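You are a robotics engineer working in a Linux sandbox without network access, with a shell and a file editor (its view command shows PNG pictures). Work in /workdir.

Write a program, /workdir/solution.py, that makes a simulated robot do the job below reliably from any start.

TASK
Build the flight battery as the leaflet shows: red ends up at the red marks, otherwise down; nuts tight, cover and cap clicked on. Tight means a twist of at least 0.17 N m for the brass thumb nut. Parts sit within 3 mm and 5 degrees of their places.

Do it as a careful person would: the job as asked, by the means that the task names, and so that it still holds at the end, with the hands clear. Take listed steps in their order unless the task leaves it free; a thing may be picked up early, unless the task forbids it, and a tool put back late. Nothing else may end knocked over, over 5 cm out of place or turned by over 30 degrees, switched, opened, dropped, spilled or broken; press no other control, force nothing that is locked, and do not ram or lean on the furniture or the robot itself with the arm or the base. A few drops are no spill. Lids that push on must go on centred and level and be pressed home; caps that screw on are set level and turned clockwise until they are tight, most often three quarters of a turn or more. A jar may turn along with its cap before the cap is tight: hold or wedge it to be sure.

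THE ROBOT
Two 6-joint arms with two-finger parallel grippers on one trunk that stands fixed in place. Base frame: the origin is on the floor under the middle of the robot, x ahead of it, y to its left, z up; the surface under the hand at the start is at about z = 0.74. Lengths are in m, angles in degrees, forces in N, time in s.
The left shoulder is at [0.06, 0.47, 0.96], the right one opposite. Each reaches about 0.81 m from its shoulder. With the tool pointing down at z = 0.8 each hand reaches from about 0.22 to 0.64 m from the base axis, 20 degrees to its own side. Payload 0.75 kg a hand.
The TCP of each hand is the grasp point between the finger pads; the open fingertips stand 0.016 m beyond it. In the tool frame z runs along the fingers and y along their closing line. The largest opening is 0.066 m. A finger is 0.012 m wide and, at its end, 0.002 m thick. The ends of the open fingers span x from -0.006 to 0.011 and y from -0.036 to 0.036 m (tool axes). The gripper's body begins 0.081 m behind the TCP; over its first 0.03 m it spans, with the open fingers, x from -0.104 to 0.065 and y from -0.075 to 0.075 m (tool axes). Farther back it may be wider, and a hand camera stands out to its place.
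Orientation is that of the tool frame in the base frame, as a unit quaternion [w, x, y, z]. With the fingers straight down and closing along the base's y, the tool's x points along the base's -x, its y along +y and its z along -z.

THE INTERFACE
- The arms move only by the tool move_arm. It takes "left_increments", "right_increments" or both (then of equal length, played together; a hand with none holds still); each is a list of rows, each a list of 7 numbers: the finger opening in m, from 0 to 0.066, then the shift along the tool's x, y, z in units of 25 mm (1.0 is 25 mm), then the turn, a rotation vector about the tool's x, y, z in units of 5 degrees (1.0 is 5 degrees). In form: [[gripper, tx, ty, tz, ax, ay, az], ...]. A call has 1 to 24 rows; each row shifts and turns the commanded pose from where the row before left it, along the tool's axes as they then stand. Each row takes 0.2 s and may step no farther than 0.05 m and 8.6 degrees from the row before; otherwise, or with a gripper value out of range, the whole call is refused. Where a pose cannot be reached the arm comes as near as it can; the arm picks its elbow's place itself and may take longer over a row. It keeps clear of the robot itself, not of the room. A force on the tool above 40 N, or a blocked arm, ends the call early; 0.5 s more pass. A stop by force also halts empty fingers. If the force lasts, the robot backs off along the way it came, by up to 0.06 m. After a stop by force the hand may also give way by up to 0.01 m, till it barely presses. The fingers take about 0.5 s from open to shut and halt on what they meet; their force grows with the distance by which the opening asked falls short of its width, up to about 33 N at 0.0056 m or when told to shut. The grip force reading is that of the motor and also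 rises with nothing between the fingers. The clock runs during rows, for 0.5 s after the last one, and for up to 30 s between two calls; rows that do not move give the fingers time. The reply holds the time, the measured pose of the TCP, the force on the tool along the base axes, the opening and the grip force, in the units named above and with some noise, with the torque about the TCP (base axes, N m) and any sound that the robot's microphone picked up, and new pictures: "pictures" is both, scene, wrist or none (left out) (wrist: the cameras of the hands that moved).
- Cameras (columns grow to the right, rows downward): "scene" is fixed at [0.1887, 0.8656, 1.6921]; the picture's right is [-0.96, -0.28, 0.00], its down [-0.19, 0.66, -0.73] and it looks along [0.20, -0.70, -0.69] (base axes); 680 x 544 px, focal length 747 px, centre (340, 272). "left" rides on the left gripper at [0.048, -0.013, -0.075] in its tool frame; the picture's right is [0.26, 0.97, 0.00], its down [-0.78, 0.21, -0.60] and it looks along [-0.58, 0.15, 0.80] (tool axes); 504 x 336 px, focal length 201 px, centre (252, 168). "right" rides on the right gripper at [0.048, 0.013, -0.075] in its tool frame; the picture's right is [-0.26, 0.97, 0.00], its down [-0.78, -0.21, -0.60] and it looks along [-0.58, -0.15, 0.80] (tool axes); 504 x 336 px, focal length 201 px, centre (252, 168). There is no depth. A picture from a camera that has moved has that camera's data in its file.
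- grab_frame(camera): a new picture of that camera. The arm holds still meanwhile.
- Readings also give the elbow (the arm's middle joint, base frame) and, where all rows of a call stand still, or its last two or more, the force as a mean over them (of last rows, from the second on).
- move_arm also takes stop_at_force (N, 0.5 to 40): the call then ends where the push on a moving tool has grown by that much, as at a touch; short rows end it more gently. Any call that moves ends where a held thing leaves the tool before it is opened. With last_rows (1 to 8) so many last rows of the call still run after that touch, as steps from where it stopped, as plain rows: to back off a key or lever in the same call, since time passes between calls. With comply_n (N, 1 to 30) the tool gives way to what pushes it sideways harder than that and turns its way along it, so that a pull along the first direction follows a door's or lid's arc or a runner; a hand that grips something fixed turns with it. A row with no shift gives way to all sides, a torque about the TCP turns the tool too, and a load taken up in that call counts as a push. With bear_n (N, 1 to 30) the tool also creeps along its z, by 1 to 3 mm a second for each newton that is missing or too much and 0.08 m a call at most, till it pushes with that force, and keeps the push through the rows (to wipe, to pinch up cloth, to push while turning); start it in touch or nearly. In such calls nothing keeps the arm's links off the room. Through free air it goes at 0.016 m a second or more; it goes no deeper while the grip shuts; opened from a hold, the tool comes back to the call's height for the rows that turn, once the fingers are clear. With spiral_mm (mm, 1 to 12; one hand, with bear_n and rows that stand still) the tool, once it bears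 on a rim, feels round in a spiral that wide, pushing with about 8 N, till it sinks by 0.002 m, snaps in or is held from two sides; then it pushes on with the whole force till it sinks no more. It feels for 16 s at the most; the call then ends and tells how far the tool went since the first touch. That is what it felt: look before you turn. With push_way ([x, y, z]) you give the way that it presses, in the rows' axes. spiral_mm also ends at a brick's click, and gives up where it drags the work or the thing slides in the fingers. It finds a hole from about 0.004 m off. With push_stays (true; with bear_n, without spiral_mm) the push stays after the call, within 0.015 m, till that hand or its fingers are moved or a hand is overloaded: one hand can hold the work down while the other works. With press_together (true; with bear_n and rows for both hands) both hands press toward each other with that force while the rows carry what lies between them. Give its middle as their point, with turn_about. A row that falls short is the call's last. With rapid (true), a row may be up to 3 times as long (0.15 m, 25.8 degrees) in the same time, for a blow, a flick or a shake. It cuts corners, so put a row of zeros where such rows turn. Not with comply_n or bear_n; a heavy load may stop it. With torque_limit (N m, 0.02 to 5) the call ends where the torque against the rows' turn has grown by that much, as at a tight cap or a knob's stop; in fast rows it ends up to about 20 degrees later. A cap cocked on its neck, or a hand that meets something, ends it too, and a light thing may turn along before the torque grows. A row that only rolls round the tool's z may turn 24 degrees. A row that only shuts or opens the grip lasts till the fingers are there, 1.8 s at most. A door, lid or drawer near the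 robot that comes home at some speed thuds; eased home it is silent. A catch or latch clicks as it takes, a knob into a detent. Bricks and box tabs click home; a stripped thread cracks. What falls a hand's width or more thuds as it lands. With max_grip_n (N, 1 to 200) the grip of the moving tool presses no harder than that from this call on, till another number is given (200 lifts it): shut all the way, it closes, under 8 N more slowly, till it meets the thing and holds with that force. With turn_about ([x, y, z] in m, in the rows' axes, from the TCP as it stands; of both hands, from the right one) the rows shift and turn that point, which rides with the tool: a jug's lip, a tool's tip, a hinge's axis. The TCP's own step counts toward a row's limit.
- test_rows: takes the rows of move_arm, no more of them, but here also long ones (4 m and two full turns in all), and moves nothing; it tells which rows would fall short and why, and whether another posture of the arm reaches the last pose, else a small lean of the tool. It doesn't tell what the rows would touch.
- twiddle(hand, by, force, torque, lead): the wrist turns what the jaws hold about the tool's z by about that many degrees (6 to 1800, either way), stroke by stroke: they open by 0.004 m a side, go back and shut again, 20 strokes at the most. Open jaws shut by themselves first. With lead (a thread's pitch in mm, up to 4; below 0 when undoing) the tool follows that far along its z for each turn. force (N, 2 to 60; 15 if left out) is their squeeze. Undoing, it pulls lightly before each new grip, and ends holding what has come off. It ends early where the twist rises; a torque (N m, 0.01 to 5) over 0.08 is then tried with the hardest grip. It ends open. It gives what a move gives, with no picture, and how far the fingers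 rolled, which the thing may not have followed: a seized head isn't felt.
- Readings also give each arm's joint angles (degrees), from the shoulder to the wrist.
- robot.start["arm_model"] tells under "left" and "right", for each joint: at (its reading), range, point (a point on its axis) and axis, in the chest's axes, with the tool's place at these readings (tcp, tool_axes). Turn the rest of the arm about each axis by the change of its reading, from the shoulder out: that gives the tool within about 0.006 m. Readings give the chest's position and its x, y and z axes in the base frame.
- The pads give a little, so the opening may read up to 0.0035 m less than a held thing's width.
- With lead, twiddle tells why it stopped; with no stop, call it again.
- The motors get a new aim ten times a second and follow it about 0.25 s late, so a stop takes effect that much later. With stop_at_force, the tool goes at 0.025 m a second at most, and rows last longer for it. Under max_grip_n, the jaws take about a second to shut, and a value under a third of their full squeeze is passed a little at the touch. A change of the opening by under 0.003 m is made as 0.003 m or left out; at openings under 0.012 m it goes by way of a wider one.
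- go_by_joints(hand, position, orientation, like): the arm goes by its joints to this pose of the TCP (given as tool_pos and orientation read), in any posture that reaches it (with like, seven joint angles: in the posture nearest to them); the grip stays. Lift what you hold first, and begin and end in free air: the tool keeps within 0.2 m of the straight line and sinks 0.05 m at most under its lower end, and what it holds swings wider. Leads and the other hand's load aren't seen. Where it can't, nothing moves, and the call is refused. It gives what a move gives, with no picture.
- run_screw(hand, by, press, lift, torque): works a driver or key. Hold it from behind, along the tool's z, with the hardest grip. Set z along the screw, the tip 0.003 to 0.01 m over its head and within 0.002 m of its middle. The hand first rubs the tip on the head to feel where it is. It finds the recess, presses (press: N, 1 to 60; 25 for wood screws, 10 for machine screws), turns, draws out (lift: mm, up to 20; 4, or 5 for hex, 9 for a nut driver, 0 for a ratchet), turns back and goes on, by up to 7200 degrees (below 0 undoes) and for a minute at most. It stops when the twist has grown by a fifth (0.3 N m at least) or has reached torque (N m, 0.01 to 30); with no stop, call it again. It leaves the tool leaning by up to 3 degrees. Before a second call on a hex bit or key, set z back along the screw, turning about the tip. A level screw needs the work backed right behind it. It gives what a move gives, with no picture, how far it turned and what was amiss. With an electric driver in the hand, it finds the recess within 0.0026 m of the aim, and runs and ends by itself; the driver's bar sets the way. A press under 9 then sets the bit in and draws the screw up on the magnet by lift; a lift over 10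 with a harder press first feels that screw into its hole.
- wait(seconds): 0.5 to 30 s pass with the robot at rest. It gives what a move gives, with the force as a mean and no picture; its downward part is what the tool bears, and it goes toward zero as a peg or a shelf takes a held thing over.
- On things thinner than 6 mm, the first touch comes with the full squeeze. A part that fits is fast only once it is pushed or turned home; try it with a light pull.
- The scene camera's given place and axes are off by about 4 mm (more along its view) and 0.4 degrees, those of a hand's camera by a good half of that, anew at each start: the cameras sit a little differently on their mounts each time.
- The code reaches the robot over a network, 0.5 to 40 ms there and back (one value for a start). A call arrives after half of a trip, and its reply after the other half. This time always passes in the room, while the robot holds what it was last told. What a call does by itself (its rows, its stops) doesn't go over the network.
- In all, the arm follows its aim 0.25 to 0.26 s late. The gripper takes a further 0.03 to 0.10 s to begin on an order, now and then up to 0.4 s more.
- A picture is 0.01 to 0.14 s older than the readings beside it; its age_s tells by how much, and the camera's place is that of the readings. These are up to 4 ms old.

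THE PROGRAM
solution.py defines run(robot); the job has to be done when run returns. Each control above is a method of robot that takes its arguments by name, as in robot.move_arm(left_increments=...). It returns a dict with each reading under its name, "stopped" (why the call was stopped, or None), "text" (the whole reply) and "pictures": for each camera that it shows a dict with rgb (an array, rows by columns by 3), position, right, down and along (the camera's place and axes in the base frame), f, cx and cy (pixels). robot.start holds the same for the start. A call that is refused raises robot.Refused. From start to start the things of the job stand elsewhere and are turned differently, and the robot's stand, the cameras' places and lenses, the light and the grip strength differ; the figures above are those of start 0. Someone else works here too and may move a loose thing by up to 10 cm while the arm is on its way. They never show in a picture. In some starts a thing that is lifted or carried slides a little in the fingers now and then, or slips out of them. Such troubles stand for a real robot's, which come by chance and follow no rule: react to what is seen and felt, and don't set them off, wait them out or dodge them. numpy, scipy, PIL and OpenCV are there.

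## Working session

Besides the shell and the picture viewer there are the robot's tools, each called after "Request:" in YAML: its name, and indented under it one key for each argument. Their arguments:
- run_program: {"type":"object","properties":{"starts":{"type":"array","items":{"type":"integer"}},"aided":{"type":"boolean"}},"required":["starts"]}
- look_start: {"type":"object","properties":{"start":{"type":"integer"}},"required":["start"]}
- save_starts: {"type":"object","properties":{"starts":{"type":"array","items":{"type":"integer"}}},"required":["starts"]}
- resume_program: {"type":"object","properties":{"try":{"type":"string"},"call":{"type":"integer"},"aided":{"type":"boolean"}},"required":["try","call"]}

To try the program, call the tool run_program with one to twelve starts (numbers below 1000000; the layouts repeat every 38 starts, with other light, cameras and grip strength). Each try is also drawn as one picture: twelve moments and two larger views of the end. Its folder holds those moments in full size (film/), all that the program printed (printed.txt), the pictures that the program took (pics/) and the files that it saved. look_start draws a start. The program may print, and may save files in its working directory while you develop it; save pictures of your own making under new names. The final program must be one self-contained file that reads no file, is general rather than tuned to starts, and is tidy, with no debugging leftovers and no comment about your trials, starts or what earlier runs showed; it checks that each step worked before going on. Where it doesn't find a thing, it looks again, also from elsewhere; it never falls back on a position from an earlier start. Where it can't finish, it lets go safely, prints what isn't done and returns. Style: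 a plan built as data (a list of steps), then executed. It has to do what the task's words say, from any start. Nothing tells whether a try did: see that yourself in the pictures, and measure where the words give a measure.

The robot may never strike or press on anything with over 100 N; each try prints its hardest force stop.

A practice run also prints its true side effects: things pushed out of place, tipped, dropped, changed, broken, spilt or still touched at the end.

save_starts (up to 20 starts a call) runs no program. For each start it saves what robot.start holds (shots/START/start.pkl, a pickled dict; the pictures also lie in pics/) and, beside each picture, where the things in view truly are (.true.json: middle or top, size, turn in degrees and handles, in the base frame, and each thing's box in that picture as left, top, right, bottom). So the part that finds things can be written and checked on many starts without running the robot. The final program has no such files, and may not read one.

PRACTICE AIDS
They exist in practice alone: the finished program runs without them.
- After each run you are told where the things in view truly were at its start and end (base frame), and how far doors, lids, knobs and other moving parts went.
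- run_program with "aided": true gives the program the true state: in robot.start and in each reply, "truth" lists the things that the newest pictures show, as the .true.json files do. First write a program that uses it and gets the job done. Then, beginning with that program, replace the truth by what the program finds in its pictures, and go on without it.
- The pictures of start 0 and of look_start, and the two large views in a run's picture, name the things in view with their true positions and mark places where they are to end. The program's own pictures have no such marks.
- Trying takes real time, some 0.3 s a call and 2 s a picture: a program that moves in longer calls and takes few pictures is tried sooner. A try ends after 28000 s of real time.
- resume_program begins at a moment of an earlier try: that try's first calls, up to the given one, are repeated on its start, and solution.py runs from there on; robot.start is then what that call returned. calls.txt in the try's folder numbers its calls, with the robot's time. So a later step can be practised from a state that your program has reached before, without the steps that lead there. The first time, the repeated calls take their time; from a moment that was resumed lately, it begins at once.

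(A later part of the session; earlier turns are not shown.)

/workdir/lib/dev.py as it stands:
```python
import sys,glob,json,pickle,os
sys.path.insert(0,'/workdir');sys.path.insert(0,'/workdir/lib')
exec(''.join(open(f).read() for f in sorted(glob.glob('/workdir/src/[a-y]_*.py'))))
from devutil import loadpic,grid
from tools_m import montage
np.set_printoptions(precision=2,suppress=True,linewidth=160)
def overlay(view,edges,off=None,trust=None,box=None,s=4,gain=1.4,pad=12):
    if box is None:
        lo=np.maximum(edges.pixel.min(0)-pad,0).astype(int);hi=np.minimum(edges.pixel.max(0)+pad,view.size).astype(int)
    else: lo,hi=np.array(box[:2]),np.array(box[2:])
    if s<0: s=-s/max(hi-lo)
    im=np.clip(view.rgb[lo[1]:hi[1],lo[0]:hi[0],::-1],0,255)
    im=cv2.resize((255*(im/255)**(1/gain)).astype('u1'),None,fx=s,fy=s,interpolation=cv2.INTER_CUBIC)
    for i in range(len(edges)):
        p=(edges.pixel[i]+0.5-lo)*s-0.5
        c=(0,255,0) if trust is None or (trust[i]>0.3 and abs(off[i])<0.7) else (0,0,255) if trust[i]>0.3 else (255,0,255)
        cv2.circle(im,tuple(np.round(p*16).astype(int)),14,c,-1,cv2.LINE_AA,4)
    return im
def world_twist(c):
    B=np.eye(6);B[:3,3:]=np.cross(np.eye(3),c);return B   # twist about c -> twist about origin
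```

```bash
cd /workdir && cat src/e_world.py src/f_motion.py
```

```text
# ------------------------------------------------------- what is known so far

class Thing:
    """A part: its pose in the base frame or, while it is held, in the axes of that hand."""

    def __init__(self, kind, T):
        self.kind, self.shape, self.rest, self.hand = kind, SHAPES[kind], T, None
        self.placed = False

    @property
    def T(self):
        return self.rest if self.hand is None else self.hand.T @ self.rest

    def correct(self, twist):
        self.rest = nudged(self.rest, twist)

    def motion(self, size):
        """How its pose depends on the unknowns, as a twist about the origin."""
        M = np.zeros((6, size)) if self.hand is None else self.hand.motion(size)
        M[:, self.rows] = twist_at(self.T[:3, 3], np.eye(3) if self.hand is None else self.hand.T[:3, :3])
        return M


class World:
    """The things and the arms' errors, kept in one Kalman filter that the pictures feed."""
    PICTURE_DOUBT = np.diag(spread(0.12, 0.08) ** 2)

    def __init__(self, arms):
        self.arms, self.things, self.members, self.last_seen = arms, [], [], {}
        self.P = np.zeros((0, 0))
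        for arm in arms:
            self.enrol(arm, arm.DOUBT)

    def enrol(self, member, doubt):
        member.rows = slice(len(self.P), len(self.P) + len(doubt))
        self.P = np.pad(self.P, (0, len(doubt)))
        self.P[member.rows, member.rows] = np.diag(doubt ** 2)
        self.members.append(member)

    def add(self, kind, T, doubt):
        thing = Thing(kind, T)
        self.enrol(thing, doubt)
        self.things.append(thing)
        return thing

    def forget(self, thing):
        """Drops a thing that is no longer where it was; its last place tells where to look for it."""
        self.last_seen[family(thing)] = np.r_[thing.T[:2, 3], TABLE]
        self.things.remove(thing)
        if thing.hand:
            thing.hand.held = None

    def loosen(self, thing, doubt, point=None):
        """Adds doubt to a thing's pose; the turn is about a point in the frame that it rests in."""
        B = twist_at(np.zeros(3) if point is None else point - thing.rest[:3, 3])
        self.P[thing.rows, thing.rows] += B @ np.diag(doubt ** 2) @ B.T

    def put(self, thing, T, doubt, hand=None, point=None):
        """Starts a thing's pose afresh, at rest or in a hand."""
        thing.rest, thing.hand = T, hand
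        self.P[thing.rows, :] = self.P[:, thing.rows] = 0
        self.loosen(thing, doubt, point)

    def drift(self, arm, distance):
        """The part of an arm's error that depends on its posture fades and renews as it moves."""
        keep = np.exp(-distance / 150.0)
        rows = slice(arm.rows.stop - 6, arm.rows.stop)
        self.P[rows, :] *= keep
        self.P[:, rows] *= keep
        self.P[rows, rows] += np.diag(arm.DOUBT[-6:] ** 2 * (1 - keep ** 2))
        arm.correct(np.r_[np.zeros(12), (keep - 1) * arm.error[12:]])

    def of(self, kind):
        return [t for t in self.things if t.kind.startswith(kind)]

    @property
    def base(self):
        return self.of("base")[0]

    def bodies(self, *without):
        leaflet = [Body("leaflet", SHAPES["leaflet"], t.T) for t in self.of("base")]
        return [b for b in self.things + self.arms + leaflet if b not in without]

    def view(self, arm, picture):
        view = View(picture)
        view.arm, view.T = arm, arm.camera
        arm.gain = view.balance(self.bodies(), arm.gain)
        return view

    def relative(self, view, body):
        """How the pose of a body, as the camera has it, depends on the unknowns; and its covariance."""
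        size = len(self.P)
        A = twist_at(-body.T[:3, 3]) @ (body.motion(size) - view.arm.camera_motion(size))
        return A, A @ self.P @ A.T + self.PICTURE_DOUBT

    def sight(self, view, body, least=0.6, start=None):
        """Fits a body to a picture; if enough of its edges show, all estimates learn from that.

        Gives True then, False if the body is not where it should be, None if it is out of sight.
        """
        view.T = view.arm.camera
        A, S = self.relative(view, body)
        probe, others = Body(body.kind, body.shape, body.T), self.bodies(body)
        probe.T = view.search(probe, others, S)[1] if start is None else start
        view.share, after = view.refine(probe, others, body.T, S)
        if view.share is None:
            return None
        twist, seen = twist_between(body.T, probe.T), inverse(view.T) @ probe.T
        view.surprise = twist @ np.linalg.solve(S, twist)
        if view.share < least or view.surprise > 45:
            return False
        gain = np.linalg.solve(S, A @ self.P).T
        for _ in range(2):
            left = twist_between(body.T, view.arm.camera @ seen) - self.PICTURE_DOUBT @ np.linalg.solve(S, twist)
            for member in self.members:
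                member.correct(gain[member.rows] @ left)
        self.P -= gain @ (S - after) @ gain.T
        self.P = (self.P + self.P.T) / 2
        view.T = view.arm.camera
        return True

    def spot(self, view, kind, bounds, shape=None):
        """Bodies of this kind that a picture shows on the table, apart from the known things."""
        look, others, shape = LOOKS[kind], self.bodies(), shape or SHAPES[kind]
        rough = max(4.0, 0.14 * shape.radius)
        S = np.diag(spread((rough, rough, 0.3 * rough), (1.2, 1.2, 5 if len(look.yaws) > 1 else 2)) ** 2)
        for x, y in view.blobs(look, others, bounds)[:8]:
            guesses = [Body(kind, shape, flat(x, y, rest_height(kind), yaw)) for yaw in look.yaws]
            if max(view.bare(guess, others) for guess in guesses[::3]) < 0.7:
                continue
            T = max((view.search(guess, others, S) for guess in guesses), key=lambda found: found[0])[1]
            probe = Body(kind, shape, T)
            share = view.refine(probe, others, T, S)[0] or 0
            view.last = share, view.bare(probe, others), view.likeness(probe, others)
            if share > 0.68 and view.bare(probe, others) > 0.75 and view.likeness(probe, others) > 0.55:
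                if kind not in ("nut", "cap") or round_kind(view, probe, others) == kind:
                    yield probe

    def adopt(self, view, probe):
        """Makes a spotted body a known thing."""
        T = flat(*probe.T[:2, 3], rest_height(probe.kind), yaw_of(probe.T))
        thing = self.add(probe.kind, T, spread((30, 30, 0.5 if probe.kind == "base" else 0.2), (0.1, 0.1, 10)))
        thing.shape = probe.shape
        if self.sight(view, thing, start=probe.T):
            return thing
        self.things.remove(thing)
        return None


def family(thing):
    return thing.kind.split(",")[0]


def rest_height(kind):
    return TABLE + NEST_FLOOR * (kind == "base")


def round_kind(view, body, others):
    """Tells a nut, with its dark bore, from the cap; None if the picture is too coarse for that."""
    seen, _, points = view.surface(Body("cap", SHAPES["cap"], body.T), others)
    off, top = norm(points[:, :2], axis=1), points[:, 2] > 13.9
    middle, ring = seen[top & (off < 3)].sum(1), seen[top & (off > 6.5) & (off < 10)].sum(1)
    across = view.f * 6.6 * (view.eye[2] - body.T[2, 3]) / norm(view.eye - body.T[:3, 3]) ** 2
    if len(middle) < 3 or len(ring) < 20 or across < 3:
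        return None
    depth = middle.min() / np.median(ring)
    view.depth = depth, across
    return "nut" if depth < 0.8 else "cap" if depth > 0.88 else None


# -------------------------------------------------------------------- motion

class Trouble(Exception):
    """A step did not go as planned."""


def line(arm, start, goal, pace):
    """Joint readings along a straight move of the tool, in steps of pace millimetres."""
    twist = twist_between(start, goal)
    count = int(max(norm(twist[:3]) / pace, deg(norm(twist[3:])) / min(pace, 6))) + 1
    return [arm.joints_for(nudged(start, twist * k / count)) for k in range(1, count + 1)]


def sweep(start, goal):
    """Joint readings along an even move of all joints."""
    count = int(max(np.abs(goal - start) / rad([2.5, 2.5, 3, 7, 6, 8]))) + 1
    return list(np.linspace(start, goal, count + 1)[1:])


def ease(arm, T):
    """How comfortably an arm reaches a pose: 1 at ease, below 0 not at all."""
    q = arm.joints_for(T)
    return min(1.0, (arm.spare(q) - 3) / 12, (deg(q[2]) - 24) / 20, (deg(q[4]) - 12) / 15, (165 - abs(deg(q[3]))) / 50)


class Mover:
    """Moves the arms by the estimate of where they truly are."""

    def __init__(self, robot):
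        self.robot = robot
        self.left, self.right = self.arms = [Arm(side, robot.start) for side in ("left", "right")]
        self.world = World(self.arms)

    def other(self, arm):
        return self.right if arm is self.left else self.left

    def call(self, control, **arguments):
        reply = getattr(self.robot, control)(**arguments)
        for arm in self.arms:
            before = arm.T
            arm.read(reply)
            twist = twist_between(before, arm.T)
            self.world.drift(arm, 0.5 + norm(twist[:3]) + 150 * norm(twist[3:]))
        return reply

    def command(self, arm, aims, rest=1, **options):
        """Plays joint commands as rows. Gives the last reply."""
        rows = []
        for aim in aims:
            before = arm.chain(arm.aim)[0]
            twist = twist_between(before, arm.chain(aim)[0])
            count = int(max(norm(twist[:3]) / 42, deg(norm(twist[3:])) / 8)) + 1
            for q in np.linspace(arm.aim, aim, count + 1)[1:]:
                after = arm.chain(q)[0]
                step, before = inverse(before) @ after, after
                rows.append(np.r_[arm.asked / 1000, step[:3, 3] / 25, deg(turn_of(step[:3, :3])) / 5].tolist())
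            arm.aim = aim
        rows += [[arm.asked / 1000] + [0.0] * 6] * rest
        for part in np.array_split(rows, (len(rows) + 23) // 24):
            reply = self.call("move_arm", **{arm.side + "_increments": part.tolist()}, **options)
            if reply["stopped"] or "bear_n" in options:
                arm.aim, arm.aim_known = arm.neutral(arm.q)[0], False
            if reply["stopped"]:
                break
        return reply

    def relax(self, arm):
        """Sets the command anew, to where the arm stands at rest; for free air only."""
        aim = arm.neutral(arm.q)[0]
        T = arm.chain(aim)[0]
        x, y, z, w = Rotation.from_matrix(T[:3, :3]).as_quat()
        like = np.insert(deg(arm.q) * np.array([-arm.sign, 1, 1, -arm.sign, 1, -arm.sign]), 2, 0)
        with contextlib.suppress(self.robot.Refused):
            self.call("go_by_joints", hand=arm.side, position=(T[:3, 3] / 1000).tolist(), orientation=[w, x, y, z],
                      like=like.tolist())
            arm.aim, arm.aim_known = aim, True

    def follow(self, arm, path, **options):
        """Takes the joints through these readings; each command leads its joint by that joint's friction."""
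        aims, aim, anchor = [], arm.aim, arm.q
        for q in path:
            still, play = arm.neutral(q)
            moves = np.abs(q - anchor) > 0.12 * play
            aim = np.where(moves, still + np.sign(q - anchor) * play, aim)
            anchor = np.where(moves, q, anchor)
            aims.append(aim)
        return self.command(arm, aims, **options)

    def jog(self, arm, change):
        """Moves joints by small angles, taking up whatever play they have left in that direction."""
        still, play = arm.neutral(arm.q)
        way = np.sign(change)
        taken = np.clip(0.75 * play - way * (arm.aim - still), 0, 1.5 * play)
        return self.command(arm, [arm.aim + way * taken + change * share for share in (0.5, 1)])

    def glide(self, arm, goal, pace=8.0, **options):
        reply = self.follow(arm, line(arm, arm.T, goal, pace), **options)
        if reply["stopped"] and not options:
            raise Trouble(reply["stopped"])
        return reply

    def settle(self, arm, goal, point, allowed, above=False, tries=4):
        """Trims the tool's pose with the lightest joints that will do. Tells whether it got there.

        The errors that are allowed are those at a point (tool axes). With above, the tool stays
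        over the goal, such that a move of the shoulder alone will take it there.
        """
        for attempt in range(tries + 1):
            here = apply(arm.T, point)
            error = np.r_[apply(goal, point) - here, twist_between(arm.T, goal)[3:]]
            J = full = arm.jacobian(here)
            self.note("settle", attempt, error[2], end=" ")
            if above:
                error, J = error - J[:, 1] * error[2] / J[2, 1], J - np.outer(J[:, 1], J[2] / J[2, 1])
            self.note(np.r_[error[:3], deg(error[3:])])
            error, J = error / allowed, J / allowed[:, None]
            if np.abs(error).max() < 1 or attempt == tries:
                return np.abs(error).max() < 1
            for joints in ([3, 4, 5], [2, 3, 4, 5], [0, 3, 4, 5], [0, 2, 3, 4, 5], [0, 1, 2, 3, 4, 5]):
                change = np.zeros(6)
                change[joints] = np.linalg.lstsq(J[:, joints], error, rcond=1e-6)[0]
                if np.abs(error - J @ change).max() < 0.7:
                    break
            if above:
                change[1] = -(full[2] @ change) / full[2, 1] * (abs(full[2] @ change) > 4)
            self.jog(arm, 0.85 * change)

    def dip(self, arm, drop, pace=3.0, **options):
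        """Lowers (or raises) the tool by the shoulder alone, which leaves the other joints as they are trimmed."""
        angle = -drop / arm.jacobian(arm.T[:3, 3])[2, 1]
        steps = np.linspace(0, angle, int(abs(drop) / pace) + 2)[1:]
        return self.follow(arm, [arm.q + np.eye(6)[1] * step for step in steps], **options)

    def note(self, *words, **k):
        pass

    def set_grip(self, arm, opening, **options):
        arm.asked = float(np.clip(opening, 0, 66))
        return self.command(arm, [], rest=2, **options)

    def room(self, arm, T, opening=None, without=(), enough=15.0):
        """Room around the hand, and what it holds, if the tool stood at T."""
        shape = arm.shape if opening is None else hand_shape(round(opening))
        bodies = [Body("hand", shape, T)] + [Body(t.kind, t.shape, T @ t.rest) for t in [arm.held] if t]
        others = self.world.bodies(arm, arm.held, *without)
        return min(min(clearance(b, others, enough), lowest(b) - TABLE + 4) for b in bodies)

    def raised(self, arm, T, height):
        """T, swung up about the shoulder till the hand and its load are over this height."""
        low = min([lowest(Body("hand", arm.shape, T))] + [lowest(Body(t.kind, t.shape, T @ t.rest)) for t in [arm.held] if t])
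        out = apply(T, (0, 0, -HAND)) - arm.shoulder
        up = out[2] + max(height - low, 0)
        reach = min(norm(out[:2]), np.sqrt(max(max(norm(out), 585) ** 2 - up ** 2, 1e4)))
        return shifted(T, np.r_[unit(out[:2]) * reach, up] - out)

    def travel(self, arm, goal, without=()):
        """Goes to a pose through free air, over the things in the way."""
        arm.post = None
        if not arm.aim_known and self.room(arm, arm.T) > 10:
            self.relax(arm)
        need = min(12.0, self.room(arm, arm.T, without=without) - 1.5, self.room(arm, goal, without=without) - 1.5)
        routes = []
        for height, tuck in itertools.product((0, 800, 845, 880, 915, 960), (0, 1)):
            ends = [self.raised(arm, T, height) for T in (arm.T, goal)]
            first, last = (arm.joints_for(T) for T in ends)
            middle = (first + last) / 2 + tuck * rad([0, -16, 26, 0, -8, 0])
            path = (line(arm, arm.T, ends[0], 22) if height else []) + sweep(first, middle) + sweep(middle, last)
            path += line(arm, ends[1], goal, 18) if height else []
            routes.append((len(path) + 6 * tuck, path))
        for _, path in sorted(routes, key=lambda route: route[0]):
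            halves = [(a + b) / 2 for a, b in zip([arm.q] + path, path)]
            if all(arm.spare(q) > 1 and self.room(arm, arm.tool_at(q), without=without) >= need
                   for q in path[::-1] + halves):
                reply = self.follow(arm, path)
                if reply["stopped"]:
                    raise Trouble(reply["stopped"])
                return
        raise Trouble(f"no free way for the {arm.side} hand")
```

```bash
cd /workdir && cat src/g_look.py src/h_hand.py
```

```text
# ------------------------------------------------------------------- looking

NEEDED = {"base": 1, "rack": 1, "cover": 1, "board": 1, "frame": 1, "link": 4, "nut": 2, "cap": 1}
LOOSE = ("cover", "board", "frame", "link", "nut", "cap")
SURVEY = [("right", 570, -20, 0), ("left", 570, -20, 0), ("left", 640, 210, 25), ("left", 440, 200, -25),
          ("right", 430, -130, -25), ("right", 420, -330, 0), ("right", 580, -270, 25), ("right", 690, -350, 0)]


def bearing(arm, point):
    return deg(np.arctan2(point[1] - arm.shoulder[1], point[0] - arm.shoulder[0]))


def aimed(arm, point, distance, axes, ahead=20.0):
    """Tool pose with these axes whose camera has the point at this distance, clear of the fingers."""
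    eye = arm.lens[:3, 3]
    return pose(point - axes @ (eye + unit(np.array([ahead, 0, 30]) - eye) * distance), axes)


class Watcher(Mover):
    """Takes pictures and finds the parts."""

    def picture(self, arm):
        shot = self.robot.grab_frame(camera=arm.side)["pictures"][arm.side]
        arm.view = self.world.view(arm, shot)
        return arm.view

    def behold(self, arm, point, distance, roll=0.0, floor=0.0):
        """Brings a hand's camera to where it looks down on a point, and takes a picture."""
        self.set_grip(arm, 66) if arm.asked < 66 and not arm.held else None
        options = []
        for lean, swing, more in itertools.product((0, 10, 20, 30, 40), (0, -20, 20), (0, 40, 80)):
            T = aimed(arm, point, distance + more, leaning(bearing(arm, point) + swing, lean, roll))
            if ease(arm, T) > 0.2 and T[2, 3] > floor:
                options.append((lean / 10 + abs(swing) / 15 + more / 25 - 2 * ease(arm, T), T))
        for _, T in sorted(options, key=lambda option: option[0]):
            if self.room(arm, T, enough=25) >= 25:
                self.travel(arm, T)
                return self.picture(arm)
        raise Trouble("no place to look from")

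    def scan(self, view):
        """Learns from the known things in a picture and adds the missing ones that it shows."""
        world = self.world
        for thing in list(world.things):
            others = world.bodies(thing)
            bare = view.bare(thing, others) if norm(thing.T[:3, 3] - view.eye) < 430 else 0
            if bare > 0.5 and world.sight(view, thing, 0.7) is False:
                if bare > 0.85 and thing.kind in LOOSE and not thing.placed and view.likeness(thing, others) < 0.4:
                    self.note("forget", thing.kind, thing.T[:3, 3])
                    world.forget(thing)
        for kind, count in NEEDED.items():
            if len(world.of(kind)) < count and (kind == "base" or world.things):
                y = world.base.T[1, 3] if world.things else 0.0
                shape = rack_shape(SLOTS) if kind == "rack" else None
                for probe in world.spot(view, kind, ((270, 800), (y - 410, y + 410)), shape):
                    if len(world.of(kind)) < count and norm(probe.T[:3, 3] - view.eye) < 430:
                        world.adopt(view, probe)

    def missing(self):
        return [kind for kind, count in NEEDED.items() if len(self.world.of(kind)) < count]

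    def begin(self):
        for arm in self.arms:
            arm.view = self.world.view(arm, self.robot.start["pictures"][arm.side])
            self.world.sight(arm.view, arm)
        for arm in self.arms:
            self.park(arm)

    def survey(self):
        """Looks the table over, from other places too, until all parts are found."""
        for dx, dy, distance in ((0, 0, 250), (-70, 45, 230), (50, -45, 230)):
            for side, x, y, roll in SURVEY:
                arm = getattr(self, side)
                if (dx or dy) and not self.missing():
                    return
                self.make_way(arm)
                self.scan(self.behold(arm, np.array([x + dx, y + dy, TABLE]), distance, roll, 895))
        if self.missing():
            raise Trouble("not found: " + ", ".join(self.missing()))

    def seek(self, kind):
        """Looks for a part that has gone missing: around its last place, then all over the table."""
        near = self.world.last_seen[kind]
        arm = self.left if near[1] > 0 else self.right
        self.make_way(arm)
        for dx, dy, roll in ((0, 0, 0), (70, 0, 25), (-70, 0, -25), (0, 80, 0), (0, -80, 0)):
            with contextlib.suppress(Trouble):
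                self.scan(self.behold(arm, near + (dx, dy, 0), 220, roll, 850))
            if kind not in self.missing():
                return
        self.survey()

    def make_way(self, arm):
        if self.other(arm).sign * self.other(arm).T[1, 3] < 150:
            self.park(self.other(arm))

    def park(self, arm):
        self.travel(arm, pose((330, 330 * arm.sign, 980), leaning(-27 * arm.sign, 5)))

    def sort_cells(self):
        """Tells the cells in the rack apart by the colour of their upper ends."""
        world, rack = self.world, self.world.of("rack")[0]
        for attempt, roll in enumerate((0, 30, -30)):
            view = self.behold(self.left, rack.T[:3, 3] + 40 * Z, 190 + 20 * attempt, roll, 860)
            if not world.of("cell"):
                if not world.sight(view, rack):
                    continue
                rack.shape = SHAPES["rack"]
                for x, y in SLOTS:
                    world.add("cell", rack.T @ flat(x, y, 6), spread((1.5, 1.5, 0.5), (0.5, 0.5, 1)))
            for cell in [t for t in world.things if t.kind == "cell"]:
                seen, _, points = view.surface(cell, world.bodies(cell))
                band = seen[(points[:, 2] > 60) & (norm(points[:, :2], axis=1) > 6)]
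                red = band[:, 0] > 1.5 * band[:, 1]
                if len(band) > 15 and abs(red.mean() - 0.3) > 0.15:
                    cell.kind = "cell, red up" if red.mean() > 0.3 else "cell, red down"
                    cell.shape = SHAPES[cell.kind]
                    self.note(cell.kind, red.mean(), world.sight(view, cell), view.share)
            if len(world.of("cell, red")) == len(SLOTS):
                return
        raise Trouble("the cells' ends could not be told apart")

    def post(self, observer, body, hands):
        """Puts the idle hand's camera where it sees a body from the side, out of the working hand's way.

        The first of the hands is the working one as it holds that body; the others are further poses of it.
        """
        if observer.asked < 66:
            self.set_grip(observer, 66)
        point, worker = apply(body.T, body.shape.middle), self.other(observer)
        others = self.world.bodies(*self.arms, worker.held)
        across = unit(point - apply(hands[0].T, worker.lens[:3, 3]))
        options = []
        for swing, lean, ahead, distance in itertools.product(range(-60, 61, 20), range(15, 66, 10), (27, -15, -45),
                                                              (160, 190, 220, 260, 310)):
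            T = aimed(observer, point, distance, leaning(bearing(observer, point) + swing, lean), ahead)
            ray = unit(point - apply(T, observer.lens[:3, 3]))
            if ease(observer, T) > 0.3 and -0.75 < ray[2] < -0.2:
                options.append((distance / 60 + 3 * (ray @ across) ** 2 - ease(observer, T) - ahead / 100, T))
        options.append((-np.inf, observer.T))
        view = copy.copy(observer.view)
        for least in (0.6, 0.3):
            for _, T in sorted(options, key=lambda option: option[0]):
                hand = Body("hand", observer.shape, T)
                view.T = T @ observer.lens
                if (lowest(hand) > TABLE + 35 and clearance(hand, hands + others, 22) >= 22 and norm(point - view.eye) < 315
                        and view.bare(body, others + [hand, hands[0]]) > least):
                    self.note("post", T[:3, 3], view.eye, view.bare(body, others + [hand, hands[0]]))
                    return None if T is observer.T else self.travel(observer, T)
        self.park(observer)


# ------------------------------------------------------ taking and placing

# Where a part is gripped: the place in its axes, the height of the fingertips, its width there, the opening
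# on the way in, and the bearings that the tool may have in the part's axes (None: any, the place is round).
Grip = collections.namedtuple("Grip", "x y tip width opening bearings")
GRIPS = {
    "cell": Grip(0, 0, 55, 21, 36, None),
    "frame": Grip(0, 63, 6, 16, 30, None),
    "link": Grip(0, 0, 6, 24.8, 37, (61.6, -118.4)),
    "board": Grip(0, 0, 13.5, 18, 32, None),
    "nut": Grip(0, 0, 3, 25, 40, None),
    "cover": Grip(0, -50, 55, 58, 66, (90, -90)),
    "cap": Grip(0, 0, 2.5, 24.5, 40, None),
}
ROUND = ("cell", "nut", "cap")
PAD = np.array([4.0, 0, 12])


def holding(grip, azimuth, lean):
    """Pose of the tool in the axes of a part that it grips."""
    R = leaning(azimuth, lean)
    return pose(np.array([grip.x, grip.y, grip.tip + 6 * np.sin(rad(lean)) + 4 * np.cos(rad(lean))]) - R @ PAD, R)


class Handler(Watcher):
    """Takes parts up and brings them over their places."""

    def merit(self, arm, T, opening, thing, rise):
        """How good a pose of the tool is for gripping or letting go: below 0 it will not do."""
        comfort = min(ease(arm, T), ease(arm, shifted(T, rise * Z)))
        if comfort < 0:
            return comfort - 1
        room = self.room(arm, T, opening, (thing, self.other(arm)), 6.0)
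        return min(comfort, (room - 0.5) / 5) + 0.2 * comfort - 0.1 * abs(arm.joints_for(T)[3])

    def plan(self, arm, thing, target, rise=20.0):
        """The tool's pose in the part's axes, and the part's pose at its target, that suit both ends best."""
        grip, options = GRIPS[family(thing)], []
        bearings = grip.bearings or range(-180, 180, 12)
        for lean in range(10, 61, 5):
            holds = [holding(grip, azimuth, lean) for azimuth in bearings]
            puts = [self.merit(arm, target @ G, grip.width + 7, thing, rise) for G in holds]
            if max(puts) < 0:
                continue
            takes = [self.merit(arm, thing.T @ G, grip.opening, thing, 35) for G in holds]
            k = np.argmax(takes if family(thing) in ROUND else np.minimum(takes, puts))
            j = np.argmax(puts) if family(thing) in ROUND else k
            options.append((min(takes[k], puts[j]) + 0.3 * (takes[k] + puts[j]) - lean / 100, min(takes[k], puts[j]),
                            holds[k], target @ holds[j] @ inverse(holds[k])))
        return max(options, key=lambda option: option[0] + 9 * (option[1] > 0), default=(0, -1, None, None))[1:]

    def confirm(self, arm, thing):
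        """Makes sure by a new picture that a part still lies where it was seen."""
        if self.world.sight(self.picture(arm), thing, 0.55) is False:
            self.note("gone", thing.kind, arm.view.share, arm.view.surprise)
            self.world.forget(thing)
            raise Trouble(f"the {thing.kind} is not where it was")

    def take(self, arm, thing, hold):
        """Grips a part where the pictures show it, and lifts it."""
        grip, world = GRIPS[family(thing)], self.world
        top = thing.shape.points[:, 2].max() - grip.tip
        self.set_grip(arm, grip.opening)
        self.travel(arm, shifted(thing.T @ hold, (top + 22) * Z))
        world.loosen(thing, spread((2, 2, 0.1), (0.05, 0.05, 3)))
        self.confirm(arm, thing)
        self.note("seen", arm.view.share, thing.T[:3, 3])
        self.glide(arm, shifted(thing.T @ hold, (top + 8) * Z))
        self.confirm(arm, thing)
        self.settle(arm, shifted(thing.T @ hold, top / 2 * Z), PAD, spread((1.5, 1.5, 1), (3, 3, 3)), above=True)
        self.glide(arm, thing.T @ hold, 4)
        self.settle(arm, thing.T @ hold, PAD, spread((1.3, 1.3, 1.8), (3, 3, 3)))
        self.note("at grip", world.sight(self.picture(arm), thing), arm.view.share, twist_between(thing.T @ hold, arm.T))
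        self.set_grip(arm, 0)
        self.note("shut", arm.opening, twist_between(thing.T @ hold, arm.T))
        if not -4.5 < arm.opening - grip.width < 1.5:
            self.set_grip(arm, grip.opening)
            world.forget(thing)
            raise Trouble(f"the fingers missed the {thing.kind}")
        self.attach(arm, thing, grip)
        self.glide(arm, shifted(arm.T, 25 * Z), 6)

    def attach(self, arm, thing, grip):
        """The shut fingers centre a part and square it up."""
        T = inverse(arm.T) @ thing.T
        point = apply(T, (grip.x, grip.y, grip.tip + 5))
        if thing.kind != "cover":
            twist = np.cross(T[:3, 2], unit(T[:3, 2] * (1, 0, 1)))
        else:
            face = T[:3, np.abs(T[1, :2]).argmax()]
            twist = np.cross(face, Y) * np.sign(face[1])
        T = pose(point * (1, 0, 1), turn(twist)) @ pose(-point) @ T
        self.world.put(thing, T, spread((0.8, 0.5, 0.8), 1.5), arm, point)
        arm.held = thing

    def watch(self, arm, marks):
        """Looks at the held part and at the things that it is to fit, with both cameras."""
        found = False
        for view in [self.picture(eye) for eye in (arm, self.other(arm))]:
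            for thing in marks + [arm.held]:
                seen = self.world.sight(view, thing)
                self.note("watch", view.arm.side, thing.kind, seen, view.share, view.surprise, end="; ")
                found |= thing is arm.held and bool(seen)
        self.note("")
        return found

    def hover(self, arm, entry, point, marks, allowed):
        """Lines the held part up just over the pose at which it enters its place, entry()."""
        thing = arm.held
        self.world.loosen(thing, spread(0.4, 0.7), PAD)
        if not self.watch(arm, marks):
            raise Trouble(f"the {thing.kind} is not seen in the hand")
        goal = entry() @ inverse(thing.rest)
        height = (arm.T - goal)[2, 3]
        if height > 14:
            self.follow(arm, [arm.joints_for(goal) + np.eye(6)[1] * h / arm.jacobian(goal[:3, 3])[2, 1]
                              for h in np.linspace(height, 11, 4)[1:]])
            self.watch(arm, marks)
        self.settle(arm, entry() @ inverse(thing.rest), apply(thing.rest, point), allowed, above=True)

    def stir(self, arm, point, middle, radius, swing=0.0):
        """Takes a point of the tool round a level spiral with the wrist joints alone, and then to its middle.

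        Meanwhile the tool swings to and fro about the upright by up to swing degrees.
        """
        here = apply(arm.T, point)
        J = arm.jacobian(here)[[0, 1, 5], 3:]
        angles = np.linspace(0, 4 * np.pi, 15)[1:]
        size = radius * np.minimum(1, 0.3 + angles / angles[-1])
        path = np.c_[size * np.cos(angles), size * np.sin(angles), rad(swing) * np.sin(angles / 2)]
        changes = np.linalg.solve(J, (np.vstack([path, 0 * Z]) + (middle - here) * (1, 1, 0)).T).T
        return self.command(arm, [arm.aim + np.r_[0, 0, 0, change] for change in changes])

    def feel(self, arm, entry, point, depth, swing=0.0):
        """Lowers the held part lightly, and stirs it till its point has sunk that deep. Tells whether it has."""
        thing = arm.held

        def height():
            return (apply(thing.T, point) - apply(entry(), point))[2]

        self.dip(arm, height() + depth + 2.5)
        for radius in (1.5, 2.5, 3.5):
            self.note("feel", apply(inverse(entry()) @ thing.T, point) - point, deg(twist_between(entry(), thing.T)[3:]))
            if height() < -depth:
                return True
            self.stir(arm, apply(thing.rest, point), apply(entry(), point), radius / (1 + swing), swing * radius)
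        self.note("feel end", apply(inverse(entry()) @ thing.T, point) - point, deg(twist_between(entry(), thing.T)[3:]))
        return height() < -depth

    def insert(self, arm, entry, point, marks, allowed, stages):
        """Gets the held part into its place; where it stays on a rim, it is lifted and lined up anew."""
        thing = arm.held
        self.travel(arm, shifted(entry() @ inverse(thing.rest), 24 * Z))
        self.world.loosen(thing, spread(0.6, 1.3), PAD)
        for _ in range(8):
            self.hover(arm, entry, point, marks, allowed)
            if all(self.feel(arm, entry, point, *stage) for stage in stages):
                return
            self.dip(arm, (apply(thing.T, point) - apply(entry(), point))[2] - 12)
        raise Trouble(f"the {thing.kind} does not go into its place")

    def lower(self, arm, target):
        """Takes the held part down to a pose in short steps, as far as it goes freely."""
        goal = target @ inverse(arm.held.rest)
        for _ in range(8):
            left = (arm.T - goal)[2, 3]
            if left < 1.2:
                break
            self.glide(arm, shifted(goal, max(left - 8, -1) * Z), 3)
            self.note("lower", apply(inverse(target), arm.held.T[:3, 3]), deg(twist_between(target, arm.held.T)[3:]))
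            if left - (arm.T - goal)[2, 3] < 1:
                break

    def let_go(self, arm, T, doubt, opening):
        thing, arm.held = arm.held, None
        self.set_grip(arm, opening)
        self.world.put(thing, T, doubt)
        return thing
```

```bash
cd /workdir && cat src/i_jobs.py jobs.py dev_head.py ex.py build.sh; ls lib runs
```

```text
# ------------------------------------------------------------------ the job

# How a part is fitted: by which hand, on what, and the heights in that thing's axes at which it enters its
# guides, is let go, and sits. It is led in by its point, with that end tipped down by tilt degrees, lined up as
# closely as allowed, and felt in by stages (depth, swing).
Fit = collections.namedtuple("Fit", "side on entry release seat point tilt allowed stages")
FITS = {
    "cell": Fit("left", "base", BLOCK_TOP, 25, 3.6, 0 * Y, 0, spread(0.9, (2, 2, 10)), [(2.5, 0)]),
    "frame": Fit("left", "base", STUD_TOP, 74, 73.2, 63 * Y, 1.6, spread(0.8, (0.6, 1.5, 0.6)), [(2, 0), (11, 1)]),
    "link": Fit("right", "frame", 7.5, 4.5, 2.9, 0 * Y, 0, spread(1.0, (2, 2, 1.5)), [(3, 0)]),
    "board": Fit("right", "base", STUD_TOP, 91, 90.2, 63 * Y, 1.6, spread(0.8, (0.6, 1.5, 0.6)), [(2, 0), (9, 1)]),
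    "nut": Fit("right", "base", STUD_TOP, 100, 91.7, 0 * Y, 0, spread(0.8, (1, 1, 10)), [(1.5, 0)]),
}


class Builder(Handler):
    """The steps of the leaflet."""

    def prepare(self, *_):
        self.begin()
        self.survey()
        self.sort_cells()

    def choose(self, arm, kind, target):
        """The loose part of a kind that is best taken to a pose, with the grip and its final pose."""
        if kind in self.missing():
            self.seek(kind)
        loose = sorted((t for t in self.world.of(kind) if not t.placed), key=lambda t: norm(t.T[:3, 3] - arm.shoulder))
        options = [(*self.plan(arm, t, target), t) for t in loose[:1 if kind.startswith("cell") else 4]]
        score, hold, final, thing = max(options, key=lambda option: option[0])
        self.note("choose", kind, score)
        if score <= 0:
            raise Trouble(f"no grip suits the {kind}")
        return thing, hold, final

    def observe(self, arm, thing, hold, poses):
        """Posts the other hand where it sees a part enter its place and stays clear of the work."""
        hand = hand_shape(GRIPS[family(thing)].opening)
        busy = [Body("hand", hand, shifted(T @ hold, z * Z)) for T in poses for z in (15, -25, 60, 105)]
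        busy += [Body(thing.kind, thing.shape, shifted(T, z * Z)) for T in poses for z in (0, 40)]
        self.post(self.other(arm), Body(thing.kind, thing.shape, shifted(poses[0], 12 * Z)), busy + [arm])

    def bring(self, kind, x, y):
        """Takes a part and leads it into its guides. Gives the hand and the part's pose by height."""
        world, fit = self.world, FITS[kind.split(",")[0]]
        arm, support = getattr(self, fit.side), world.of(fit.on)[0]
        thing, hold, final = self.choose(arm, kind, support.T @ flat(x, y, fit.release))
        yaw = yaw_of(inverse(support.T) @ final)
        tipped = pose(fit.point, about(0, -rad(fit.tilt))) @ pose(-fit.point)

        def place(height):
            return support.T @ flat(x, y, height, yaw)

        if self.other(arm).post != family(thing):
            spots = [(0, 0)] + HOLES[:2] + HOLES[-2:] if family(thing) == "cell" else [(x, y)]
            self.observe(arm, thing, hold, [support.T @ flat(*spot, fit.entry, yaw) for spot in spots])
            self.other(arm).post = family(thing)
        self.take(arm, thing, hold)
        self.mark("lifted")
        self.insert(arm, lambda: place(fit.entry) @ tipped, fit.point, [support], fit.allowed, fit.stages)
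        self.mark("entered")
        return arm, place

    def leave(self, arm, seat):
        """Lets the held part go, draws back, and makes sure that it sits in its place."""
        world, thing = self.world, arm.held
        self.let_go(arm, seat, spread((0.5, 0.5, 1.5), 1), GRIPS[family(thing)].width + 9)
        thing.placed = True
        self.glide(arm, shifted(arm.T, 32 * Z), 6)
        world.loosen(world.base, spread((0.3, 0.3, 0.02), (0.02, 0.02, 0.15)))
        for eye in self.arms:
            view = self.picture(eye)
            world.sight(view, world.base)
            self.note("seated", thing.kind, world.sight(view, thing), view.share, twist_between(seat, thing.T)[:3], deg(twist_between(seat, thing.T)[3:]))

    def fit(self, kind, x, y):
        arm, place = self.bring(kind, x, y)
        fit = FITS[family(arm.held)]
        self.lower(arm, place(fit.release))
        self.leave(arm, place(fit.seat))

    def mark(self, tag):
        pass


Step = collections.namedtuple("Step", "name skill kind x y")
PLAN = [
    Step("finding the parts", Builder.prepare, None, 0, 0),
    *[Step(f"cell {k + 1}", Builder.fit, "cell, red up" if hole in MARKED else "cell, red down", *hole)
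      for k, hole in enumerate(HOLES)],
    Step("link frame", Builder.fit, "frame", 0, 0),
    *[Step(f"copper link {k + 1}", Builder.fit, "link", 0, y) for k, y in enumerate(COLUMNS[::-1])],
    Step("balance board", Builder.fit, "board", 0, 0),
]

Builder.mark = save_state
def do(B, steps):
    for step in steps:
        for attempt in range(3):
            try:
                step.skill(B, *step[2:]); save_state(B, step.name); break
            except Trouble as e:
                B.note('TROUBLE', step.name, e); print('trouble', step.name, e)
                if any(a.held for a in B.arms) or attempt == 2: raise

def main(robot, resume, work):
    global BENCH
    robot = Spy(robot); start = robot.start
    BENCH = B = load_state(Builder, robot, *resume) if resume else Builder(robot)
    t = time.process_time()
    try: work(B)
    except Trouble as e: print('TROUBLE', e)
    finally: pickle.dump((start, LOG), open('log.pkl', 'wb')); save_state(B, 'end')
    print(len(LOG), time.process_time() - t)


import pickle, time
LOG = []
class Spy:
    """Logs calls for offline study."""
    def __init__(s, robot): s.r, s.start, s.Refused = robot, robot.start, robot.Refused
    def __getattr__(s, name):
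        def f(**k):
            o = getattr(s.r, name)(**k)
            LOG.append(dict(name=name, args=k, o=o, aims=[a.aim.copy() for a in BENCH.arms]))
            return o
        return f

np.set_printoptions(precision=2, suppress=True, linewidth=200)
NOTES = open('notes.txt', 'w')
def note(self, *words, **k):
    print(len(LOG) + FIRST, *[('%.2f' % w if isinstance(w, float) else w) for w in words], file=NOTES, flush=True, **k)
Mover.note = note
View.surprise = View.share = 0.0
_sight = World.sight
def sight(self, view, body, *a, **k):
    view.fitted = None
    r = _sight(self, view, body, *a, **k)
    if view.fitted is not None and SHOW:
        edges, off, trust = view.fitted
        lo = np.maximum(edges.pixel.min(0) - 14, 0).astype(int); hi = np.minimum(edges.pixel.max(0) + 14, view.size).astype(int)
        s = 400 / max(hi - lo)
        im = cv2.resize((255 * (np.clip(view.rgb[lo[1]:hi[1], lo[0]:hi[0], ::-1], 0, 255) / 255) ** .7).astype('u1'), None, fx=s, fy=s, interpolation=cv2.INTER_CUBIC)
        for p, o, t in zip(edges.pixel, off, trust):
            cv2.circle(im, tuple(np.round(((p + .5 - lo) * s - .5) * 16).astype(int)), 14, (0, 255, 0) if t > .3 and abs(o) < .8 else (0, 0, 255) if t > .3 else (255, 0, 255), -1, cv2.LINE_AA, 4)
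        cv2.imwrite('fit_%04d_%s_%s.jpg' % (len(LOG) + FIRST, view.arm.side[0], body.kind.replace(', red ', '_')), im[::-1, ::-1])
    return r
World.sight = sight
SHOW = False
FIRST = 0
def save_state(B, tag=''):
    W = B.world
    arms = [{k: v for k, v in a.__dict__.items() if k not in ('shape', 'held', 'view')} for a in B.arms]
    things = [dict({k: v for k, v in t.__dict__.items() if k not in ('shape', 'hand')}, hand=t.hand and t.hand.side) for t in W.things]
    extra = {k: v for k, v in B.__dict__.items() if k not in ('robot', 'left', 'right', 'arms', 'world')}
    pickle.dump(dict(P=W.P, arms=arms, things=things, extra=extra, calls=len(LOG) + FIRST), open('state_%d.pkl' % (len(LOG) + FIRST), 'wb'))
    B.note('STATE', tag)
def load_state(cls, robot, run, call):
    global FIRST
    import glob, re
    f = glob.glob('/workdir/runs/%s*/state_%d.pkl' % (run if '_' in run else run + '_start', call))[0]
    d = pickle.load(open(f, 'rb')); FIRST = d['calls']; st = int(f.split('_start')[1].split('/')[0])
    now, robot.start = getattr(robot, 'start', None), pickle.load(open('/workdir/shots/0/start.pkl', 'rb'))
    B = cls(robot); W = B.world; W.P = d['P']; B.__dict__.update(d['extra'])
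    for a, s in zip(B.arms, d['arms']):
        a.__dict__.update(s); a.shape = hand_shape(round(2 * a.opening) / 2); a.view = View(robot.start['pictures'][a.side]); a.view.arm = a
    for s in d['things']:
        t = Thing(s['kind'], s['rest']); t.__dict__.update(s); t.hand = s['hand'] and getattr(B, s['hand'])
        if t.hand: t.hand.held = t
        W.things.append(t); W.members.append(t)
    if now and 'left_tool_pos' in now:
        for a in B.arms: a.read(now)
    return B
def look(B, arm, nut, tag):
    W = B.world
    W.loosen(nut, spread((.5, .5, 1.5), 1))
    v = B.picture(arm)
    for m in (W.base, W.of('board')[0]): W.sight(v, m)
    out = [W.sight(v, nut), v.share]
    B.note(tag, *out, apply(inverse(W.base.T), nut.T[:3, 3]), deg(twist_between(W.base.T, pose(rotation=nut.T[:3,:3] @ about(2, -rad(yaw_of(nut.T)))))[3:5]), 'az', bearing_of(arm), W.base.T[:3,3], arm.force)
def bearing_of(arm): return deg(np.arctan2(arm.T[1, 2], arm.T[0, 2]))
def say(B, r): B.note('reply', r['stopped'], r['right_wrist_torque'], [x for x in r['text'].split('\n') if not x.startswith(('left', 'right', 'chest', 'time'))])
def work(B):
    W, arm = B.world, B.right
    nut = arm.held
    at = lambda z, az: W.base.T @ flat(0, -63, z) @ holding(GRIPS['nut'], az, 20)
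    az = 74
    for k in range(26):
        z = apply(inverse(W.base.T), nut.T[:3, 3])[2]
        if z > 92.7:
            r = B.follow(arm, [arm.joints_for(at(z - 1, a)) for a in np.linspace(az, -2, 12)[1:]], torque_limit=0.25); say(B, r)
        else:
            for a in np.linspace(az, -2, 11)[1:]:
                r = B.follow(arm, [arm.joints_for(at(z - 1, b)) for b in (a + 3.8, a)])
                B.note('fine', a, bearing_of(arm), r['right_wrist_torque'], arm.force, deg(arm.q - arm.aim), r['text'].count('sound'))
                if r['right_wrist_torque'][2] > 0.45: break
            say(B, r)
            if r['right_wrist_torque'][2] > 0.45: break
        B.let_go(arm, nut.T, spread(.5, 1), 34)
        look(B, arm, nut, 'free')
        z = apply(inverse(W.base.T), nut.T[:3, 3])[2]; az = 74
        if not arm.aim_known: B.note('unknown')
        B.follow(arm, [arm.joints_for(at(z, a)) for a in np.linspace(bearing_of(arm), az, 12)[1:]])
        B.settle(arm, at(z, az), PAD, spread((2, 2, 2.5), (3, 3, 3)))
        B.set_grip(arm, 0); B.attach(arm, nut, GRIPS['nut'])
        save_state(B, 'gripped')
    B.let_go(arm, nut.T, spread(.5, 1), 34)
    look(B, arm, nut, 'free')
def run(robot): main(robot, ('032', 486), work)
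#!/bin/sh
cd /workdir; cat src/[a-y]_*.py dev_head.py jobs.py $1 > solution.py; python3 -m py_compile solution.py
lib:
arm0.py
cal0.py
calls.py
dev.py
devutil.py
dims.py
kin.py
lag.py
layouts.py
m.py
pics.py
replay.py

runs:
002_start1
003_start0
005_start0
006_start0
007_start0
008_start0
009_start0
009_start5
010_start0
010_start3
011_start0
012_start0
012_start5
013_start0
014_start0
015_start0
016_start0
017_start0
018_start0
019_start0
020_start0
021_start0
022_start0
023_start0
024_start0
025_start0
026_start0
027_start0
028_start0
029_start1
029_start2
029_start4
030_start2
031_start2
032_start2
033_start2
```

View /workdir/start0/pics/000_scene.png

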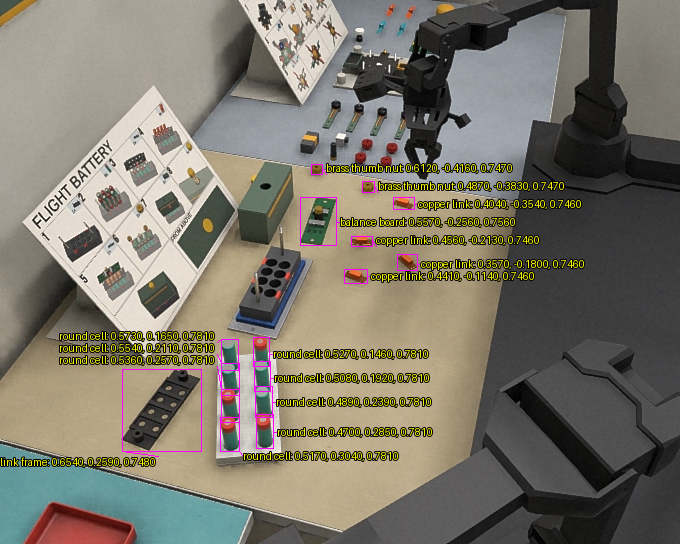

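```bash
cd /workdir && cat lib/replay.py lib/calls.py lib/pics.py; ls runs/033_start2 | head -30; tail -30 runs/033_start2/notes.txt | cut -c1-260; cat runs/033_start2/printed.txt
```

```text
exec(open('/workdir/lib/dev.py').read())
os.makedirs('/tmp/dev',exist_ok=True);os.chdir('/tmp/dev');exec(open('/workdir/dev_head.py').read());os.chdir('/workdir');SHOW=False
Mover.note=lambda s,*w,**k:print(*[('%.2f' % x if isinstance(x, float) else x) for x in w],**k)
class Fake:
    class Refused(Exception): pass
    def __init__(s,f=None):
        if f: s.start,s.log=pickle.load(open(f,'rb'))
        s.i=0
    def __getattr__(s,name):
        def f(**k):
            l=s.log[s.i];s.i+=1;assert l['name']==name,(s.i,name,l['name']);return l['o']
        return f
import sys
exec(open('lib/dev.py').read())
run, first = sys.argv[1], int(sys.argv[2])
start, L = pickle.load(open(glob.glob('runs/%s*/log.pkl' % (run if '_' in run else run + '_start'))[0], 'rb'))
side = sys.argv[3]
for n in range(int(sys.argv[4]), int(sys.argv[5]) + 1):
    l = L[n - first - 1]; o = l['o']
    if l['name'] == 'grab_frame': continue
    K = Linkage((60, 470 if side == 'left' else -470, 960))
    w, x, y, z = o[side + '_orientation']
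    q = K.solve(pose(1000 * np.array(o[side + '_tool_pos']), Rotation.from_quat([x, y, z, w]).as_matrix()))
    aim = l['aims'][side == 'right']
    print(n, l['name'], len(l['args'].get(side + '_increments', [])), 't', o['time_s'], 'pos', 1000 * np.array(o[side + '_tool_pos']), 'lag', deg(q - aim), 'F', o[side + '_force'], 'M', o[side+'_wrist_torque'], 'w', o[side + '_grip_width'], o['stopped'], o.get('sound', ''))
    if len(sys.argv) > 6: print('   ', [x for x in o['text'].split('\n') if not x.startswith(('left_', 'right_', 'chest', 'time'))])
import sys
exec(open('/workdir/lib/dev.py').read())
run, first, cols, scale = sys.argv[1], int(sys.argv[2]), int(sys.argv[3]), float(sys.argv[4])
start, L = pickle.load(open(glob.glob('/workdir/runs/%s*/log.pkl' % (run if '_' in run else run + '_start'))[0], 'rb'))
ims = []
for n in sys.argv[5:]:
    n, *box = n.split(':')
    o = L[int(n) - first - 1]['o']
    for k, p in o['pictures'].items():
        im = np.array(p['rgb'])[..., ::-1]
        im = (255 * (im / 255) ** .75).astype('u1')
        if k != 'scene': im = im[::-1, ::-1]
        if box: x0, y0, x1, y1 = map(int, box[0].split(',')); im = im[y0:y1, x0:x1]
        im = cv2.resize(im, None, fx=scale, fy=scale, interpolation=cv2.INTER_CUBIC)
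        cv2.putText(im, n + k, (4, 14), 0, .5, (0, 255, 255)); ims.append(im)
montage(ims, cols, '/workdir/v/m.png')
calls.txt
film
film.png
log.pkl
notes.txt
pics
printed.txt
solution.py
state_492.pkl
state_497.pkl
state_503.pkl
state_508.pkl
state_514.pkl
state_520.pkl
state_526.pkl
state_532.pkl
state_538.pkl
state_547.pkl
state_556.pkl
state_562.pkl
state_568.pkl
state_574.pkl
state_581.pkl
state_587.pkl
state_593.pkl
state_599.pkl
state_614.pkl
state_629.pkl
state_644.pkl
state_659.pkl
690 fine 58.80 59.31 [0.02, 0.29, 0.14] [21.6 12.7 -2.9] [-0.4   2.88 -0.6   0.03  1.03 -0.66] 0
691 fine 51.20 51.41 [0.06, 0.16, 0.18] [19.3 12.  -1.4] [-0.36  2.89 -0.67 -0.05  1.11 -0.28] 0
692 fine 43.60 43.73 [0.15, 0.07, 0.08] [14.9  9.6 -3.5] [-0.35  2.7  -0.28  0.03  0.8  -0.45] 0
693 fine 36.00 36.11 [0.18, 0.15, 0.14] [16.1 10.4 -2.8] [-0.35  2.47  0.08  0.07  0.42 -0.46] 0
694 fine 28.40 28.37 [0.28, 0.01, 0.1] [-16.8 -12.5   0.6] [-0.31  0.9   0.25  0.09  0.7  -0.6 ] 0
695 fine 20.80 20.38 [0.29, 0.06, 0.1] [-17.3 -13.8   0.5] [-0.26  0.96  0.14 -0.02  0.69 -0.49] 0
696 fine 13.20 12.51 [0.19, 0.09, 0.12] [-13.8 -11.7   0.5] [-0.26  1.19 -0.27 -0.    0.97 -0.52] 0
697 fine 5.60 5.41 [0.31, 0.03, 0.14] [-16.4 -13.4   0.1] [-0.23  0.56  1.08 -0.17 -0.2  -0.24] 0
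698 fine -2.00 -2.40 [0.32, -0.01, 0.16] [-16.1 -14.3   0.9] [-0.29  1.18 -0.19  0.14  0.77 -0.68] 0
698 reply None [0.32, -0.01, 0.16] []
700 free True 0.72 [  0.93 -63.33  91.17] [-0.08 -0.21] az -3.67 [573.76 -27.76 748.01] [-17.  -13.8   0.2]
701 settle 0 1.74 701 [-0.95  1.95  1.74  0.63  0.01  0.03]
702 STATE gripped
703 fine 66.40 67.08 [0.06, 0.14, 0.2] [19.5 10.8 -2.1] [-0.39  3.04 -0.82 -0.12  1.29 -0.61] 0
704 fine 58.80 58.85 [0.02, 0.25, 0.16] [21.3 11.6 -2.1] [-0.3   3.08 -0.96 -0.4   1.51 -0.32] 0
705 fine 51.20 51.26 [0.06, 0.08, 0.18] [13.4  8.5 -3.5] [-0.34  2.72 -0.28 -0.11  0.92 -0.45] 0
706 fine 43.60 43.66 [-0.08, 0.28, 0.16] [20.1 11.5 -1.6] [-0.33  2.8  -0.37 -0.04  0.95 -0.63] 0
707 fine 36.00 35.79 [0.27, 0.01, 0.12] [ 5.4  3.1 -4.1] [-0.29  2.71 -0.38 -0.07  1.04 -0.44] 0
708 fine 28.40 28.24 [0.27, -0.03, 0.16] [-18.4 -13.9   0.9] [-0.28  1.08  0.01  0.09  1.03 -0.7 ] 0
709 fine 20.80 20.40 [0.25, 0.09, 0.16] [-11.8 -10.2   0.5] [-0.19  0.45  1.27 -0.12 -0.02 -0.27] 0
710 fine 13.20 12.98 [0.17, 0.09, 0.15] [-16.9 -12.5   0.8] [-0.22  0.58  1.05  0.03  0.12 -0.55] 0
711 fine 5.60 4.80 [0.4, 0.07, 0.17] [-16.3 -14.1  -0.2] [-0.16  0.72  0.79 -0.13  0.35 -0.36] 0
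712 fine -2.00 -2.38 [0.11, -0.15, 0.16] [-17.6 -13.9   0.8] [-0.22  0.95  0.31  0.19  0.62 -0.61] 0
712 reply None [0.11, -0.15, 0.16] []
714 free True 0.74 [  0.4  -63.28  91.06] [0.07 0.02] az -2.17 [573.75 -27.77 748.01] [7.8 6.3 4.6]
715 settle 0 1.69 715 [-0.91  2.44  1.69  0.72 -0.2  -0.23]
716 settle 1 1.03 716 [-0.2  -0.04  1.03 -0.05 -0.53 -0.29]
717 STATE gripped
719 free True 0.78 [  0.86 -62.72  90.64] [-0.01  0.38] az 75.21 [573.74 -27.78 748.04] [18.1 11.3  3.6]
719 STATE end
233 9.259301738
```

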